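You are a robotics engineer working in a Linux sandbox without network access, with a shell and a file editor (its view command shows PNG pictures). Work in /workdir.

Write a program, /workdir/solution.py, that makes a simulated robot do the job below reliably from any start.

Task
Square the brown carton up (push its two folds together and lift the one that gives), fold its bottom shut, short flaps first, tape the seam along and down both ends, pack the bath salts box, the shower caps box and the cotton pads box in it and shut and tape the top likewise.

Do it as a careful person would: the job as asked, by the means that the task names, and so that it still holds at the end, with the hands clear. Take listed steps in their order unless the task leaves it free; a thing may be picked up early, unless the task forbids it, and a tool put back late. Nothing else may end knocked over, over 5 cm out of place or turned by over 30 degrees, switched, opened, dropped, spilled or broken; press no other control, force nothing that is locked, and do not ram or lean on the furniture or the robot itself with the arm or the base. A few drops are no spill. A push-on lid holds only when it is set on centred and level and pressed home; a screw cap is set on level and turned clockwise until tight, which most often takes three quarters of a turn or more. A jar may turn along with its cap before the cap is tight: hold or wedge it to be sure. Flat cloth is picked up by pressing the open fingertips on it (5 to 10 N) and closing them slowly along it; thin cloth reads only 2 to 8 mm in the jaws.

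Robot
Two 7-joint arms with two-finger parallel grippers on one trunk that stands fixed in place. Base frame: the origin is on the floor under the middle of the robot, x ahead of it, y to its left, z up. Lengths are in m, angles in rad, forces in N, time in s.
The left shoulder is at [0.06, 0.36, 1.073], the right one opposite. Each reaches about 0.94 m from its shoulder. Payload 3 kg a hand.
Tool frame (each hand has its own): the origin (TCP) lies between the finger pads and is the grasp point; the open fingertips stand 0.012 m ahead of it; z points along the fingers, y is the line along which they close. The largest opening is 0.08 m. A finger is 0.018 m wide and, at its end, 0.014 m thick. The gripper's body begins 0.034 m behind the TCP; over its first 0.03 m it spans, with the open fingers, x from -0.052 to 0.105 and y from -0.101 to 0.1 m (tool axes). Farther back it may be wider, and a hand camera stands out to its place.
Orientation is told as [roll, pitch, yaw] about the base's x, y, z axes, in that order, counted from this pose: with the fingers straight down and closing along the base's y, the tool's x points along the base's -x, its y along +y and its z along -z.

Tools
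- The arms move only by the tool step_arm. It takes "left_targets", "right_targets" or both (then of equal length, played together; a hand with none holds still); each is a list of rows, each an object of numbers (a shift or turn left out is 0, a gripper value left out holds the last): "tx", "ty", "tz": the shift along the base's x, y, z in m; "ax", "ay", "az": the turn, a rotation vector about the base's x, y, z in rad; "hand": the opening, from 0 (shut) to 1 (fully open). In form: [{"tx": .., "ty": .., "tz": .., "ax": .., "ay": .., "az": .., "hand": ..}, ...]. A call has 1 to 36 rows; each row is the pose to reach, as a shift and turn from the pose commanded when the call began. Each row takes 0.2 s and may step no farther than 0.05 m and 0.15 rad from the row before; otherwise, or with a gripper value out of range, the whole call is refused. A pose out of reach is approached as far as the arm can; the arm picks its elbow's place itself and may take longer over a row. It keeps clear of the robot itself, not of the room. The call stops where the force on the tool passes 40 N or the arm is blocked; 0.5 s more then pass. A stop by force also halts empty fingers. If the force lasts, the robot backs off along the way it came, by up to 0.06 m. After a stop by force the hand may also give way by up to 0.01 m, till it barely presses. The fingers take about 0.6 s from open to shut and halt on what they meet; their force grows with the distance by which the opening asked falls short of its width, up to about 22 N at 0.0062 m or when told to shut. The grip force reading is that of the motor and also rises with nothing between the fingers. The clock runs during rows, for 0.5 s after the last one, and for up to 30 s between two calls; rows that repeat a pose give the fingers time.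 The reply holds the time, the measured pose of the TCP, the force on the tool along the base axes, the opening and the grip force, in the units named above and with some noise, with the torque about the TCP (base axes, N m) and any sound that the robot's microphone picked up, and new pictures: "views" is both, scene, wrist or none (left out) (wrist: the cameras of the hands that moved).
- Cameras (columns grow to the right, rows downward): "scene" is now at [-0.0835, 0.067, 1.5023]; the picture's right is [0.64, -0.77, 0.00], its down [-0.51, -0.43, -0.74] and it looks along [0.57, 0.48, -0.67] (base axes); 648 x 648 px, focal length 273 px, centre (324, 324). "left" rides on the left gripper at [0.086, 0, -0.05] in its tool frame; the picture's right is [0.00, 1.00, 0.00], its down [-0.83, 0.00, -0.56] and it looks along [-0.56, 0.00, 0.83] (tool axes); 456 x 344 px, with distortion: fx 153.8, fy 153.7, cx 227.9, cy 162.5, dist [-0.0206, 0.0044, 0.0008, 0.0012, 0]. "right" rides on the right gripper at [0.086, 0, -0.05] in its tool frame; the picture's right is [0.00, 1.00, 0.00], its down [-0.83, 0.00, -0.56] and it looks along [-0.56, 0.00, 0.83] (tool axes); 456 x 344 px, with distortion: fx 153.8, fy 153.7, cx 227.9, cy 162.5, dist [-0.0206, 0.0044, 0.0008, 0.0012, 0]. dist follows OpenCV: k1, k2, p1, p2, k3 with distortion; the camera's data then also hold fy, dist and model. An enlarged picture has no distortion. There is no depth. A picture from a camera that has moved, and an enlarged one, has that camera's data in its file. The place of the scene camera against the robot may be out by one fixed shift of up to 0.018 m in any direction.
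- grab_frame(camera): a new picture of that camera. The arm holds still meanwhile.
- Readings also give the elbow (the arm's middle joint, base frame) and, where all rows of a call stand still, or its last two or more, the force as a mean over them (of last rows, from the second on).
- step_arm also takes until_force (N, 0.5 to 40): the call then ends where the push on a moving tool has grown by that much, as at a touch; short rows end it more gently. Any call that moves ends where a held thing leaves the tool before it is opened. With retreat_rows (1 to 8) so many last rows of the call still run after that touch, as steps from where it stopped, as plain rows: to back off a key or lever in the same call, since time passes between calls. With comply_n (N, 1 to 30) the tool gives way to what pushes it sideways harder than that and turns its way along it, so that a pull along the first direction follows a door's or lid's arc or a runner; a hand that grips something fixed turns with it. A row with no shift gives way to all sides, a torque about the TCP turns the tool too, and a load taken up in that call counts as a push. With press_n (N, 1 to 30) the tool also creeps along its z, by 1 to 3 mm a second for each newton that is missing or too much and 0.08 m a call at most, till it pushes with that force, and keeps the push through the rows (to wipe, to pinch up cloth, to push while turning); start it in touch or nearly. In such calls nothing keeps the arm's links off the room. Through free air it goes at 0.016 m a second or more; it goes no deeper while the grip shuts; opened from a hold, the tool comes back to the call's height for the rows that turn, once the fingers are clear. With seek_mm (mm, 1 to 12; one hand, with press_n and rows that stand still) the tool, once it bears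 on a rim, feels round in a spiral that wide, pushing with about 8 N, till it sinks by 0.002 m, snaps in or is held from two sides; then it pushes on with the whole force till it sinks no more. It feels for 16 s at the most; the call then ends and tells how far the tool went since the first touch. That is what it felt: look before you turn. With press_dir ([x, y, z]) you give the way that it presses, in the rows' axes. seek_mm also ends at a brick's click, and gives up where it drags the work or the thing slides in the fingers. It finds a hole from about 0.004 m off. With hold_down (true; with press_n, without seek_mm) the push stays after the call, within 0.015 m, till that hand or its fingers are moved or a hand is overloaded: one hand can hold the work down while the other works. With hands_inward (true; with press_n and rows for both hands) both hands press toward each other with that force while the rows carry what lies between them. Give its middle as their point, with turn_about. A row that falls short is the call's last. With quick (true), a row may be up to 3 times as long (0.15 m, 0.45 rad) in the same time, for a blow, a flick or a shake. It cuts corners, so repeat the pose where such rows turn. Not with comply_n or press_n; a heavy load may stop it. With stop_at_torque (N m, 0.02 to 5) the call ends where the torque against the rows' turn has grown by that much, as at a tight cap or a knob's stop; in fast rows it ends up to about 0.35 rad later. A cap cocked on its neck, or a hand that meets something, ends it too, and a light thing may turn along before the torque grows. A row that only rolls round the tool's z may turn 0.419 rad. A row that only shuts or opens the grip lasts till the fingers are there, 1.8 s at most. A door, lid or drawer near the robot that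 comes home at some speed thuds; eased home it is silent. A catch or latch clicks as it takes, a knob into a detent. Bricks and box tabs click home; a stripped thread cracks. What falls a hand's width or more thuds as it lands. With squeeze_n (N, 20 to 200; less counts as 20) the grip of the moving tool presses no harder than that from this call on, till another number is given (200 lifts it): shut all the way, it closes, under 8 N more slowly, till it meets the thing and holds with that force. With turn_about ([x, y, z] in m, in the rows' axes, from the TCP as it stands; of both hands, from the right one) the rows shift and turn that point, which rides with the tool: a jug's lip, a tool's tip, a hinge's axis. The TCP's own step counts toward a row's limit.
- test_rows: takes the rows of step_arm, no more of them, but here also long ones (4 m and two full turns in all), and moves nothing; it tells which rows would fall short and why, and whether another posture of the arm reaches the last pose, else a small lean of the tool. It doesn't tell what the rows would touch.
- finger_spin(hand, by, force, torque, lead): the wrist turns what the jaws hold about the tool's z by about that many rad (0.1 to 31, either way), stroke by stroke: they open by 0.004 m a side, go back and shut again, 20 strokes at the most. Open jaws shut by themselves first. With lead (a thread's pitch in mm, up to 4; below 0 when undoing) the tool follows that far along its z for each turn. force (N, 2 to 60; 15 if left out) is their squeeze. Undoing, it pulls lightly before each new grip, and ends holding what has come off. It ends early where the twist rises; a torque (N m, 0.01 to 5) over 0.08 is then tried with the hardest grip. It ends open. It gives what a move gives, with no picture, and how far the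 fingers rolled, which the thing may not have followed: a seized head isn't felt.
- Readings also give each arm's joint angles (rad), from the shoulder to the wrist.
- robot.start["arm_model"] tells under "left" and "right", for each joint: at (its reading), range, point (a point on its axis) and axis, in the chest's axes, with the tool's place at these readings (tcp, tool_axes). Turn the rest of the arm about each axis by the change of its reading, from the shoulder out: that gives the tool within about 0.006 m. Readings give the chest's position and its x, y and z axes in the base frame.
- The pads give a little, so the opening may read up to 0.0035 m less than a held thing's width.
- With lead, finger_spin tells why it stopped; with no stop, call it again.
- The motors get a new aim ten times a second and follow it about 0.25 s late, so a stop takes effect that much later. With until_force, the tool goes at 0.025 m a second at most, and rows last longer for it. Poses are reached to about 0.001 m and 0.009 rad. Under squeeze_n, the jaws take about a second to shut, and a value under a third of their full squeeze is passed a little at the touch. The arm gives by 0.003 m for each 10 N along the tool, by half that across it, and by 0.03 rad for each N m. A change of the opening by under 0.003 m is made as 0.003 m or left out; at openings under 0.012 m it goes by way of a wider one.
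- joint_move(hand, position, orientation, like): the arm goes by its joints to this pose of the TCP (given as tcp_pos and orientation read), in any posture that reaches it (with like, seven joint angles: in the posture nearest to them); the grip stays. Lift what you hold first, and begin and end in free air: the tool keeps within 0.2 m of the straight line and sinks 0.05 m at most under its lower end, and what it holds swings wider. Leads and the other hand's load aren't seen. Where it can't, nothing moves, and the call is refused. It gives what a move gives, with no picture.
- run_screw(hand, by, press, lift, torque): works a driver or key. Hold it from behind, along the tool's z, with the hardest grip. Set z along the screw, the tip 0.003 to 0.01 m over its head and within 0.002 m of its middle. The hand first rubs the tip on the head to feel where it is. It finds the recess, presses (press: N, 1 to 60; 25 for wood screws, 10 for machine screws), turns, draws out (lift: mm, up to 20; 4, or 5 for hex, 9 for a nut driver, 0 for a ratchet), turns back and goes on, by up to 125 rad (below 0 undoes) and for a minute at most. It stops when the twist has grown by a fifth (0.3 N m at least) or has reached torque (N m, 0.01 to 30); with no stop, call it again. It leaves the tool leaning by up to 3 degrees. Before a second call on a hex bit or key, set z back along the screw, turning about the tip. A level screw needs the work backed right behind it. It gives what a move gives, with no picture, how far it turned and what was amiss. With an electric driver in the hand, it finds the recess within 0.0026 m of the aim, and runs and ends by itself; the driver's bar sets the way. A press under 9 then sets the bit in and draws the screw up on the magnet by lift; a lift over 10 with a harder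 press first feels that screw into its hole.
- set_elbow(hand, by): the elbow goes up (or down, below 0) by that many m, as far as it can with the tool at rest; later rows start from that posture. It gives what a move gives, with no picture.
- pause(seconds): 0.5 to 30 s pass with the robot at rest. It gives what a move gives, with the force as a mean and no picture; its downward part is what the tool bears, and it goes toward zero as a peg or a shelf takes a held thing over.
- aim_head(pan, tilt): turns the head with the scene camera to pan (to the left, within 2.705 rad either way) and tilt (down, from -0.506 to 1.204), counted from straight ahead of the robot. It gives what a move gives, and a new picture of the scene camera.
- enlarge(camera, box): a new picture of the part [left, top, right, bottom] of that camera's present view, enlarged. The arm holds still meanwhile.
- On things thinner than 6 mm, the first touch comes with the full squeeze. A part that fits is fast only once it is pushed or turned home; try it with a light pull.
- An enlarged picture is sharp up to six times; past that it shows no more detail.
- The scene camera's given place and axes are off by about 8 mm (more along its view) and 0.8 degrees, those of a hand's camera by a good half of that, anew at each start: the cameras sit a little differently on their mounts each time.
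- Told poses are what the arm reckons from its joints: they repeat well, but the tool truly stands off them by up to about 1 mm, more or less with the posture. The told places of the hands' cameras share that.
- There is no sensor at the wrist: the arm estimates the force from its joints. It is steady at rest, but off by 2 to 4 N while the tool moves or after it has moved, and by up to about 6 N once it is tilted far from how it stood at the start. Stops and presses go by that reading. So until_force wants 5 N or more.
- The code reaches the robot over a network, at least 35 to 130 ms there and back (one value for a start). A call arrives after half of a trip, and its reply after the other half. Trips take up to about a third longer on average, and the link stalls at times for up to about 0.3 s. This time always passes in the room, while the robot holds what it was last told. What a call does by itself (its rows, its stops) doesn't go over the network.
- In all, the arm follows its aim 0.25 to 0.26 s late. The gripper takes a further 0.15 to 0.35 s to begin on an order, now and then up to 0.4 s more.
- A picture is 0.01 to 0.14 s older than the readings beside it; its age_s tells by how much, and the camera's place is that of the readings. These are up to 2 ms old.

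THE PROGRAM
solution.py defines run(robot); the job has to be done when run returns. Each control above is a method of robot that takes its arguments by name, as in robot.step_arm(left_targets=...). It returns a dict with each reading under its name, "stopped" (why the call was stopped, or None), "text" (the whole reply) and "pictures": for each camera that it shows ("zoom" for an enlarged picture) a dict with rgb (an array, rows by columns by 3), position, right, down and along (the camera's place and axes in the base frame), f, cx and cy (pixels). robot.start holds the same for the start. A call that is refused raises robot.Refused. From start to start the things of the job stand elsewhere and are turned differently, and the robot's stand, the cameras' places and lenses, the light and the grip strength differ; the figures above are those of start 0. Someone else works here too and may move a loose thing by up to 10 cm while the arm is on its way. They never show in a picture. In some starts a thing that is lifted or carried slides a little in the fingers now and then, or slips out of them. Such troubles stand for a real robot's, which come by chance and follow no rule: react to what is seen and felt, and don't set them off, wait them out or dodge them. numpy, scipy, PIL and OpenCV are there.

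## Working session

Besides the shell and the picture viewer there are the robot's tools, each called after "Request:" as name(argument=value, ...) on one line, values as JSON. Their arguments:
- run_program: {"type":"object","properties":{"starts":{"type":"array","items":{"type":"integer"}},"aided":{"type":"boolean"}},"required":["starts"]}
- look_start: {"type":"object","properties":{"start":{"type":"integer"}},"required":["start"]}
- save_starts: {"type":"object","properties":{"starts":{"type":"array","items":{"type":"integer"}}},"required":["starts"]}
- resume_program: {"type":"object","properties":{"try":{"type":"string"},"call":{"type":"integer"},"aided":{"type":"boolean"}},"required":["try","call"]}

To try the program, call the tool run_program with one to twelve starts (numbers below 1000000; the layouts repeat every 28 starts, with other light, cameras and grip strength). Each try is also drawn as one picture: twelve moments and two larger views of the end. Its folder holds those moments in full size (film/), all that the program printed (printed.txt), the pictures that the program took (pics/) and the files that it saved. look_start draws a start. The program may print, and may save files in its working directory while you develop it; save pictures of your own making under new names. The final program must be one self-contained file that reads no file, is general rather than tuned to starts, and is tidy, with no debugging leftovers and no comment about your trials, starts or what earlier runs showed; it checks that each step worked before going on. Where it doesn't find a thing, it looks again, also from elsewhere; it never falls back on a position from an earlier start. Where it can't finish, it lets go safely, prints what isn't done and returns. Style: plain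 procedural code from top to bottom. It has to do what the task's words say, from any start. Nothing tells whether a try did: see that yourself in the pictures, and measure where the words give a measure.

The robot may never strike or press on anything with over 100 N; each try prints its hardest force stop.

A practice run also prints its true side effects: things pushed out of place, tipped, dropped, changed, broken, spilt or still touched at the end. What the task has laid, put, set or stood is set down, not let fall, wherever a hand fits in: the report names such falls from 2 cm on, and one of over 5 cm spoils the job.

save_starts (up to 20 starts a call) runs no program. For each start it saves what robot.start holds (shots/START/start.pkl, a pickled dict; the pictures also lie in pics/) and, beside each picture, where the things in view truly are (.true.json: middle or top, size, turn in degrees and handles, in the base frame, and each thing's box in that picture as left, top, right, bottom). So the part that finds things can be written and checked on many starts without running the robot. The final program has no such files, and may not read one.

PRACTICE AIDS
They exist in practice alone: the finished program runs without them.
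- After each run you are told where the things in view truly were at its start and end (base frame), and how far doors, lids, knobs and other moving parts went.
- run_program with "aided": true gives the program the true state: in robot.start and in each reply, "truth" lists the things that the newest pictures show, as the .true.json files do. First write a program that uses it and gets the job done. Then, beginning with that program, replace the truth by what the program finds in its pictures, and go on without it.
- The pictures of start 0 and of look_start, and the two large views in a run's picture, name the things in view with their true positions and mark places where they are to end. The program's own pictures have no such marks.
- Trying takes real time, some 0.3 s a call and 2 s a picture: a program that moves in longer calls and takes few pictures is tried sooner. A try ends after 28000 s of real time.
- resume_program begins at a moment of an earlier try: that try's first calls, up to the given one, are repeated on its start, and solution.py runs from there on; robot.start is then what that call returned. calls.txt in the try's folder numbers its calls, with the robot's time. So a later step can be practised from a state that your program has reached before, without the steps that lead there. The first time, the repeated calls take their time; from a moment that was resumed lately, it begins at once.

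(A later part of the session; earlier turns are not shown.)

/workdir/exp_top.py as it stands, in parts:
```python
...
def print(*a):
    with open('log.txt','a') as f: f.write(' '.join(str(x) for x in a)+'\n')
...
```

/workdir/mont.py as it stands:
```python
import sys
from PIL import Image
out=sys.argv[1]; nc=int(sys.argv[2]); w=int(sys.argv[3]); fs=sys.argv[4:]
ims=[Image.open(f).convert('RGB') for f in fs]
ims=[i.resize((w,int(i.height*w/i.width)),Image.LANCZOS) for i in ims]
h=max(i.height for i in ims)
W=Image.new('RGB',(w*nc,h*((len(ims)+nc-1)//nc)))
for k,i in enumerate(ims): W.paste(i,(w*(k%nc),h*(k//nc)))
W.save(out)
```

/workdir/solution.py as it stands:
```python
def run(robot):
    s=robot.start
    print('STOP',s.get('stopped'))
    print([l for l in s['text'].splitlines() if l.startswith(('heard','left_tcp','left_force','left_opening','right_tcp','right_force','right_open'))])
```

Request:
resume_program(try="115_start140", call=61)

```text
start 140: the program ran to its end; ended at 77 s after 0 calls; force stops 0; side effects: bath salts is still touched; picture: runs/117_start140/film.png
truly, at the start (base frame, m): brown carton middle [0.727, -0.165, 0.74], turned -96.0 degrees; bath salts box middle [0.736, 0.06, 0.763], turned -44.0 degrees; brown carton inside top [0.685, -0.161, 0.812], turned -96.0 degrees; shower caps box middle [0.703, 0.252, 0.754], turned -98.0 degrees; cotton pads box middle [0.927, 0.142, 0.765], turned -1.0 degrees; brown carton back bottom flap middle [0.63, -0.296, 0.749], turned to 0.0 degrees (shut 90.0, open 0.0); brown carton back wall middle [0.713, -0.304, 0.749], turned to 178.0 degrees (shut 90.0, open 0.0); brown carton front bottom flap middle [0.643, -0.157, 0.74], turned to 0.0 degrees (shut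 90.0, open 0.0); brown carton back top flap middle [0.797, -0.312, 0.749], turned to 0.0 degrees (shut 90.0, open 0.0); brown carton left bottom flap middle [0.651, -0.122, 0.746], turned to 0.0 degrees (shut 90.0, open 0.0); brown carton left wall middle [0.73, -0.13, 0.746], turned to 2.0 degrees (shut 90.0, open 0.0); brown carton front top flap middle [0.81, -0.173, 0.74], turned to 0.0 degrees (shut 90.0, open 0.0); red tape gun middle [0.801, -0.534, 0.767], turned 3.0 degrees; brown carton left top flap middle [0.81, -0.138, 0.746], turned to 0.0 degrees (shut 90.0, open 0.0)
truly, at the end (base frame, m): brown carton middle [0.727, -0.165, 0.74], turned -96.0 degrees; bath salts box middle [0.699, 0.3, 0.779], turned 0.0 degrees; brown carton inside top [0.685, -0.161, 0.812], turned -96.0 degrees; shower caps box middle [0.64, 0.395, 0.754], turned 0.0 degrees; cotton pads box middle [0.927, 0.142, 0.765], turned -1.0 degrees; brown carton left bottom flap middle [0.651, -0.122, 0.746], turned to 0.0 degrees (shut 90.0, open 0.0); brown carton left wall middle [0.731, -0.13, 0.746], turned to 2.0 degrees (shut 90.0, open 0.0)
truly, parts that move: brown carton back bottom flap turns from 90 (shut) to 0 (open) degrees: 0 at the start, 0 to 0 on the way, 0 at the end; brown carton back wall turns from 90 (shut) to 0 (open) degrees: 178 at the start, 178 to 178 on the way, 178 at the end; brown carton front bottom flap turns from 90 (shut) to 0 (open) degrees: 0 at the start, 0 to 0 on the way, 0 at the end; brown carton back top flap turns from 90 (shut) to 0 (open) degrees: 0 at the start, 0 to 0 on the way, 0 at the end; brown carton left bottom flap turns from 90 (shut) to 0 (open) degrees: 0 at the start, 0 to 0 on the way, 0 at the end; brown carton left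 wall turns from 90 (shut) to 0 (open) degrees: 2 at the start, 2 to 2 on the way, 2 at the end; brown carton front top flap turns from 90 (shut) to 0 (open) degrees: 0 at the start, 0 to 0 on the way, 0 at the end; brown carton left top flap turns from 90 (shut) to 0 (open) degrees: 0 at the start, 0 to 0 on the way, 0 at the end
STOP None
['left_tcp_pos: [0.7003, 0.3002, 0.7976]', 'left_force: [1.2, 0.2, -2.2]', 'left_opening: 0.0495', 'right_tcp_pos: [0.4295, -0.5, 1.1616]', 'right_force: [0.4, 0.3, 0.2]', 'right_opening: 0.0238']
```

```bash
cd /workdir && sed -n 700,750p solution_115.py; sed -n 1040,1230p solution_115.py
```

```text
    """Slide a thing that has come to lie by the carton to a point, the hand's flat back to the carton."""
    def pressing(lean):
        return raised(job.carton @ tips(*point, -yaw * SIDE[hand], lean) @ shift(-FINGER * np.sign(lean)), -0.003)

    def awkward(lean):
        wrist = apply(pressing(lean), -WRIST * Z)
        return max(REACH, *stretch(hand, [wrist, wrist + way])), abs(lean - 25 * sin(yaw))

    way = (goal - top) * (1, 1, 0)
    point = apply(inverse(job.carton), top - 0.005 * way / np.linalg.norm(way))     # pressed farther ahead, it tips
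    ahead, left = np.clip(point[:2], (-LONG / 2, -SHORT / 2), (LONG / 2, SHORT / 2)) - point[:2]
    yaw = min(165, abs(np.degrees(np.arctan2(left, ahead))))
    on = pressing(min(range(-10, 26), key=awkward))
    move_one(hand, raised(on, 0.2))
    drag(hand, on, way)
    stand_aside([hand])


def slide_box(name, way):
    """Slide a box that the left hand cannot grasp along a way."""
    top = job.boxes[name][:3, 3] + Z * BOXES[name][2]
    start = top - 0.008 * way / np.linalg.norm(way)
    hand = nearer_hand(start)
    out = away(hand, start)
    start -= out * max(0.0, stretch(hand, start) - FAR_REACH)
    lean = np.interp(stretch(hand, [start, start + way]).max(), (0.76, FAR_REACH), (30, 45), left=0)
    yaw = np.degrees(np.arctan2(out[1], out[0])) - 170 * SIDE[hand]     # the hand camera away from the table
    on = raised(tips(*start, yaw, -lean), FINGER * sin(lean) - 0.003)
    halfway = tips(*(start - out * max(0.0, stretch(hand, start) - 0.7))[:2], job.table + 0.22, yaw / 2)
    move_one(hand, halfway)
    drag(hand, on, way)
    move_one(hand, halfway)
    stand_aside([hand])


def others(name):
    """Where the other boxes lie on the table."""
    return [box[:3, 3] for other, box in job.boxes.items() if other != name]


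def hemmed_in(name):
    """Whether another box stands where the fingers have to go down."""
    def outline(pose, size):
        return cv2.minAreaRect(np.float32(1000 * apply(pose, block(size))[:, :2]))

    fingers = outline(job.boxes[name], (0.024, BOXES[name][1] + 0.05, 0))
    return any(cv2.rotatedRectangleIntersection(fingers, outline(box, BOXES[other]))[0]
               for other, box in job.boxes.items() if other != name)


def pick_box(name, depth, offset=0.0):
        call("pause", seconds=6)
    move(**{hand: outward(hand, job.aim[hand], 0.06, 0.1) for hand in SIDE}, step=0.02)
    stand_aside()
    job.carton, _, long = find_carton(job.carton, end, short=80, long=50 if flat else 10)
    return flat and min(long) > 25


def shut(end):
    """Fold the upper end shut, short flaps first."""
    for _ in range(3):
        if fold_short_flaps(end) and fold_long_flaps(end):
            return
    raise Trouble("the flaps do not stay folded")


# ---------------------------------------------------------------- taping

WALL = LONG / 2 + CARD + ROLLER_RADIUS      # the roller's axis when it touches an end wall


def take_handle(hand, grasp):
    """One go at the tape gun's handle, at a pose in the gun's frame. Tells whether the jaws hold it."""
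    move_one(hand, shift(-0.03, 0.06 * SIDE[hand], 0.14) @ job.gun @ grasp, jaws=0.6)
    before, job.gun = job.gun, find_gun(job.gun)
    return np.linalg.norm(apply(job.gun, HANDLE) - apply(before, HANDLE)) < 0.004 and grip_handle(hand, grasp)


def grip_handle(hand, grasp):
    """Go down astride the handle and shut the jaws in stages. Tells whether they hold it."""
    behind = job.gun @ shift(-0.008) @ grasp
    move_one(hand, [raised(behind, 0.1), raised(behind, 0.05)], step=0.025)
    if not move_one(hand, behind, step=0.005, until_force=8):
        set_jaws(hand, 0.4)
        for ahead in (0.002, 0.001):                                     # up to the roll, then ease off it
            move_one(hand, job.gun @ shift(ahead) @ grasp, step=0.003)
        set_jaws(hand, 0.255, squeeze_n=20)
        set_jaws(hand, 0, squeeze_n=200)
        if 0.018 < opening(hand) < 0.03:
            job.gun_home = job.gun if job.gun_home is None else job.gun_home
            return True
        set_jaws(hand, 0.6)
    move_one(hand, raised(job.aim[hand], 0.1), step=0.02)
    return False


def release_handle(hand):
    set_jaws(hand, 0.6)
    move_one(hand, [raised(job.aim[hand], up) @ shift(0.006) for up in (0, 0.1)], step=0.02)


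def slide_gun(goal):
    """Slide the tape gun to a pose by the end of its handle, with the hand that gets it farthest."""
    for _ in range(6):
        job.gun = find_gun(job.gun)
        if close_to(job.gun, goal, 0.018):
            return
        way = np.array([between(job.gun, goal, part) for part in np.linspace(0, 1, 11)])
        tails = (way @ GUN_TAIL)[:, :3, 3]
        reached = {hand: np.cumprod(stretch(hand, tails) < FAR_REACH - 0.035).sum() for hand in ("right", "left")}
        hand = max(reached, key=reached.get)
        if reached[hand] < 2:
            break
        farthest = max(tails[:reached[hand]], key=lambda tail: stretch(hand, tail))
        axis = np.cross(away(hand, farthest), Z) @ (job.gun @ GUN_TAIL)[:3, :3]
        grasp = GUN_TAIL @ turn(axis, np.interp(stretch(hand, farthest), (REACH, FAR_REACH), (0, 36)))
        if take_handle(hand, grasp):
            move_one(hand, way[:reached[hand]] @ grasp, step=0.012, swing=0.06)
            job.gun = job.aim[hand] @ inverse(grasp)
            release_handle(hand)
        stand_aside([hand])
    raise Trouble("the tape gun does not slide to its place")


def fetch_gun():
    """See to it that the tape gun lies within the right hand's reach and as clear of the work as can be."""
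    def flaw(gun, margin):
        beyond = stretch("right", (gun @ GUN_GRASP)[:3, 3]) - REACH
        return 10 * max(0, beyond + margin / 2) + max(0, margin - clearance(gun, job.spot))

    job.gun = find_gun(job.gun)
    if flaw(job.gun, 0) > 0:
        on_right = apply(inverse(job.spot), table_grid())[..., 1] < 0
        places = [level(x, y, job.table + GUN_HEIGHT, heading(like)) @ shift(*-ROLL)
                  for x, y, _ in table_grid()[on_right & (job.inside > 0.04)][::3] for like in (job.gun, job.spot)]
        best = min(places, key=lambda gun: (flaw(gun, 0.02), np.linalg.norm(gun - job.gun)))
        if flaw(best, 0.02) < flaw(job.gun, 0):
            slide_gun(best)


def swing_gun():
    """Turn the tape gun round where it lies with its handle pointing away from the robot."""
    grasp = GUN_TAIL @ turn(Z, 180)
    yaw = (80 if heading(job.gun) > 0 else -30) - heading(job.gun)       # as far as the wrist turns
    if take_handle("right", grasp):
        move(right=[job.gun @ turn(Z, angle) @ grasp for angle in np.linspace(0, yaw, 16)], step=0.012, swing=0.06)
        job.gun = job.gun @ turn(Z, yaw)
        release_handle("right")
    stand_aside(["right"])


def lay_out_gun(clearing, place):
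    """Lift the overturned tape gun by the end of its handle, let it hang, and lay it out from a clearing to a place."""
    def hanging(angle, length=0.292):
        end = level(*clearing, heading(job.spot)) @ shift(0.07 - length * cos(angle), 0, length * sin(angle))
        return end @ turn(Y, -angle / 2) @ DOWN

    tail = GUN_TAIL @ shift(0.01, 0, 0.002)                              # so that the handle's end clears the palm
    grasp = tail @ turn(Y, 180)
    yaw = wrap(heading(job.gun @ grasp @ DOWN) - 45) + 45                # the way round that the wrist can turn
    lifted, halfway = (tips(*job.gun[:2, 3], job.table + 0.3, angle) for angle in (yaw, yaw / 2))
    move(right=[halfway, lifted], jaws=0.6)
    with suppress(Slipped):
        if grip_handle("right", grasp):
            move(right=lifted, step=0.015, squeeze_n=20)
    with suppress(Slipped):
        move(right=[halfway, hanging(75, 0.33)], step=0.02, swing=0.1)
        if gripping("right"):
            move(right=[*map(hanging, range(75, 15, -9)), raised(place @ tail, 0.015)], step=0.012, swing=0.06)
            move(right=place @ tail, step=0.004, until_force=10)
            job.gun = place
            release_handle("right")
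    stand_aside(["right"])


def recover_gun(place):
    """See that the tape gun lies at a place; if it has slipped out of the hand on the way, bring it there."""
    free = table_grid()[job.inside > 0.05]
    clearing = free[np.hypot(stretch("right", free) - 0.59, apply(inverse(job.spot), free)[:, 1] + 0.4).argmin()]
    for _ in range(12):
        job.gun = find_gun(job.gun)
        if close_to(job.gun, place, 0.018):
            return
        roll, tail = apply(job.gun, [ROLL, GUN_TAIL[:3, 3]])
        overturned, backward = job.gun[2, 2] < 0, abs(heading(job.gun)) > 100
        cramped = np.linalg.norm([roll, tail] - job.carton[:3, 3], axis=1).min() < 0.24
        far = stretch("right", roll) < REACH < stretch("right", tail)
        if (backward or cramped or far) and np.linalg.norm((roll - clearing)[:2]) > 0.05:
            drag_clear("right", roll + (GUN_HEIGHT - 0.004) * Z, clearing)
            job.gun = shift(*(clearing - roll)[:2]) @ job.gun
        elif overturned:
            lay_out_gun(clearing, place)
        elif backward:
            swing_gun()
        else:
            slide_gun(place)
    raise Trouble("the tape gun cannot be brought back")


def return_gun():
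    slide_gun(job.gun_home)


def pick_gun():
    """Grasp the handle with a finger against the roll, which keeps the gun from twisting in the jaws."""
    for _ in range(4):
        fetch_gun()
        if take_handle("right", GUN_GRASP):
            job.held = inverse(GUN_GRASP)
            return
    raise Trouble("the tape gun cannot be grasped")


def put_gun_down(end):
    """Take both hands off the carton and lay the tape gun where it was taken."""
    if job.aim["left"][2, 3] < job.table + 0.25:
        move(outward("left", job.aim["left"], 0.05, 0.07), step=0.02)
    stand_aside(["left"])
    if not gripping("right"):
        return
    follow_slide()
    beside = outward("right", gun_pose(end, -0.05, 0.09, 20), 0.22, 0)
    lift = apply(beside @ job.held, ROLLER)[2] - apply(job.aim["right"] @ job.held, ROLLER)[2]
    down = job.gun @ inverse(job.held)
    clear = raised(job.aim["right"], max(0.0, lift - 0.03))
    move(right=[clear, beside, gun_level(), raised(down, 0.07), raised(down, 0.025)], step=0.02, swing=0.06)
    move(right=down, step=0.004, until_force=10)
    release_handle("right")


def gun_level():
    """The right hand beside the carton with the tape gun level: here it has room to turn it upright."""
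    return job.carton @ tips(0, -0.34, 0.11)


def gun_pose(end, x, z, slant):
    """The right hand with the roller over the seam's line; the handle slants back from upright."""
    roller = job.carton @ shift(x, 0, RIM[end] + CARD / 2 + z)
    return roller @ turn(X, 90) @ turn(Z, slant - 90) @ shift(*-ROLLER) @ inverse(job.held)


def roll_to(end, *points, step=0.005):
```

```bash
cd /workdir && ls runs/115_start140/pics | grep -v json | sed -n 20,50p; cat runs/117_start140/calls.txt | tail -4; awk '$4=="enlarge"||$4=="grab_frame"||$4=="aim_head"{n++; if($1>=50&&$1<=82)print n,$0}' runs/115_start140/calls.txt
```

```text
033_zoom.png
034_scene.png
035_left.png
036_right.png
037_scene.png
038_zoom.png
039_scene.png
040_zoom.png
041_scene.png
042_zoom.png
043_scene.png
044_zoom.png
046_zoom.png
058_zoom.png
059_scene.png
060_zoom.png
061_zoom.png
063_zoom.png
073_scene.png
074_zoom.png
075_zoom.png
076_zoom.png
091_zoom.png
092_zoom.png
093_scene.png
094_zoom.png
096_zoom.png
107_zoom.png
108_zoom.png
109_scene.png
110_zoom.png
58 71.2 s step_arm
59 72.8 s step_arm
60 73.8 s step_arm
61 77.2 s step_arm
30 51 63.1 s enlarge
31 52 63.4 s grab_frame
32 53 63.7 s enlarge
33 54 64.0 s enlarge
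34 56 67.2 s enlarge
35 63 80.9 s grab_frame
36 64 81.1 s enlarge
37 65 81.4 s enlarge
38 66 81.8 s enlarge
39 78 111.3 s enlarge
40 79 111.6 s enlarge
41 80 111.9 s grab_frame
42 81 112.2 s enlarge
```

```bash
cd /workdir && python3 mont.py pics/m.png 4 400 runs/115_start140/pics/073_scene.png runs/115_start140/pics/074_zoom.png runs/115_start140/pics/075_zoom.png runs/115_start140/pics/076_zoom.png
```

```text
(no output)
```

View /workdir/pics/m.png

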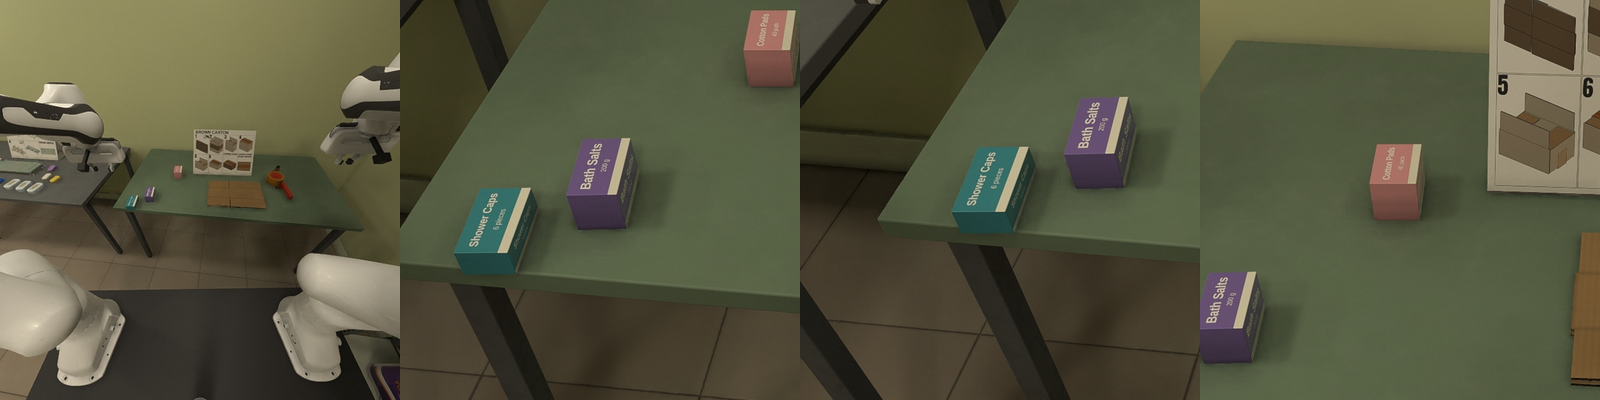

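```bash
cd /workdir && cat > tail_stops.py <<'E'


import inspect as _inspect
_call, _count = call, [0]


def call(control, **arguments):
    _count[0] += 1
    reply = _call(control, **arguments)
    why = reply.get("stopped")
    thud = [l for l in reply["text"].splitlines() if l.startswith("heard") and ("thud" in l or "crack" in l)]
    if (why and "as much as was asked" not in why) or thud:
        where = "<".join(f"{f.function}:{f.lineno}" for f in _inspect.stack()[1:6] if not f.function.startswith("move"))
        print(_count[0], where[:70], "|", (why or "")[:130], thud[:1])
    return reply
E
cat solution_115.py tail_stops.py > solution.py
```

```text
(no output)
```

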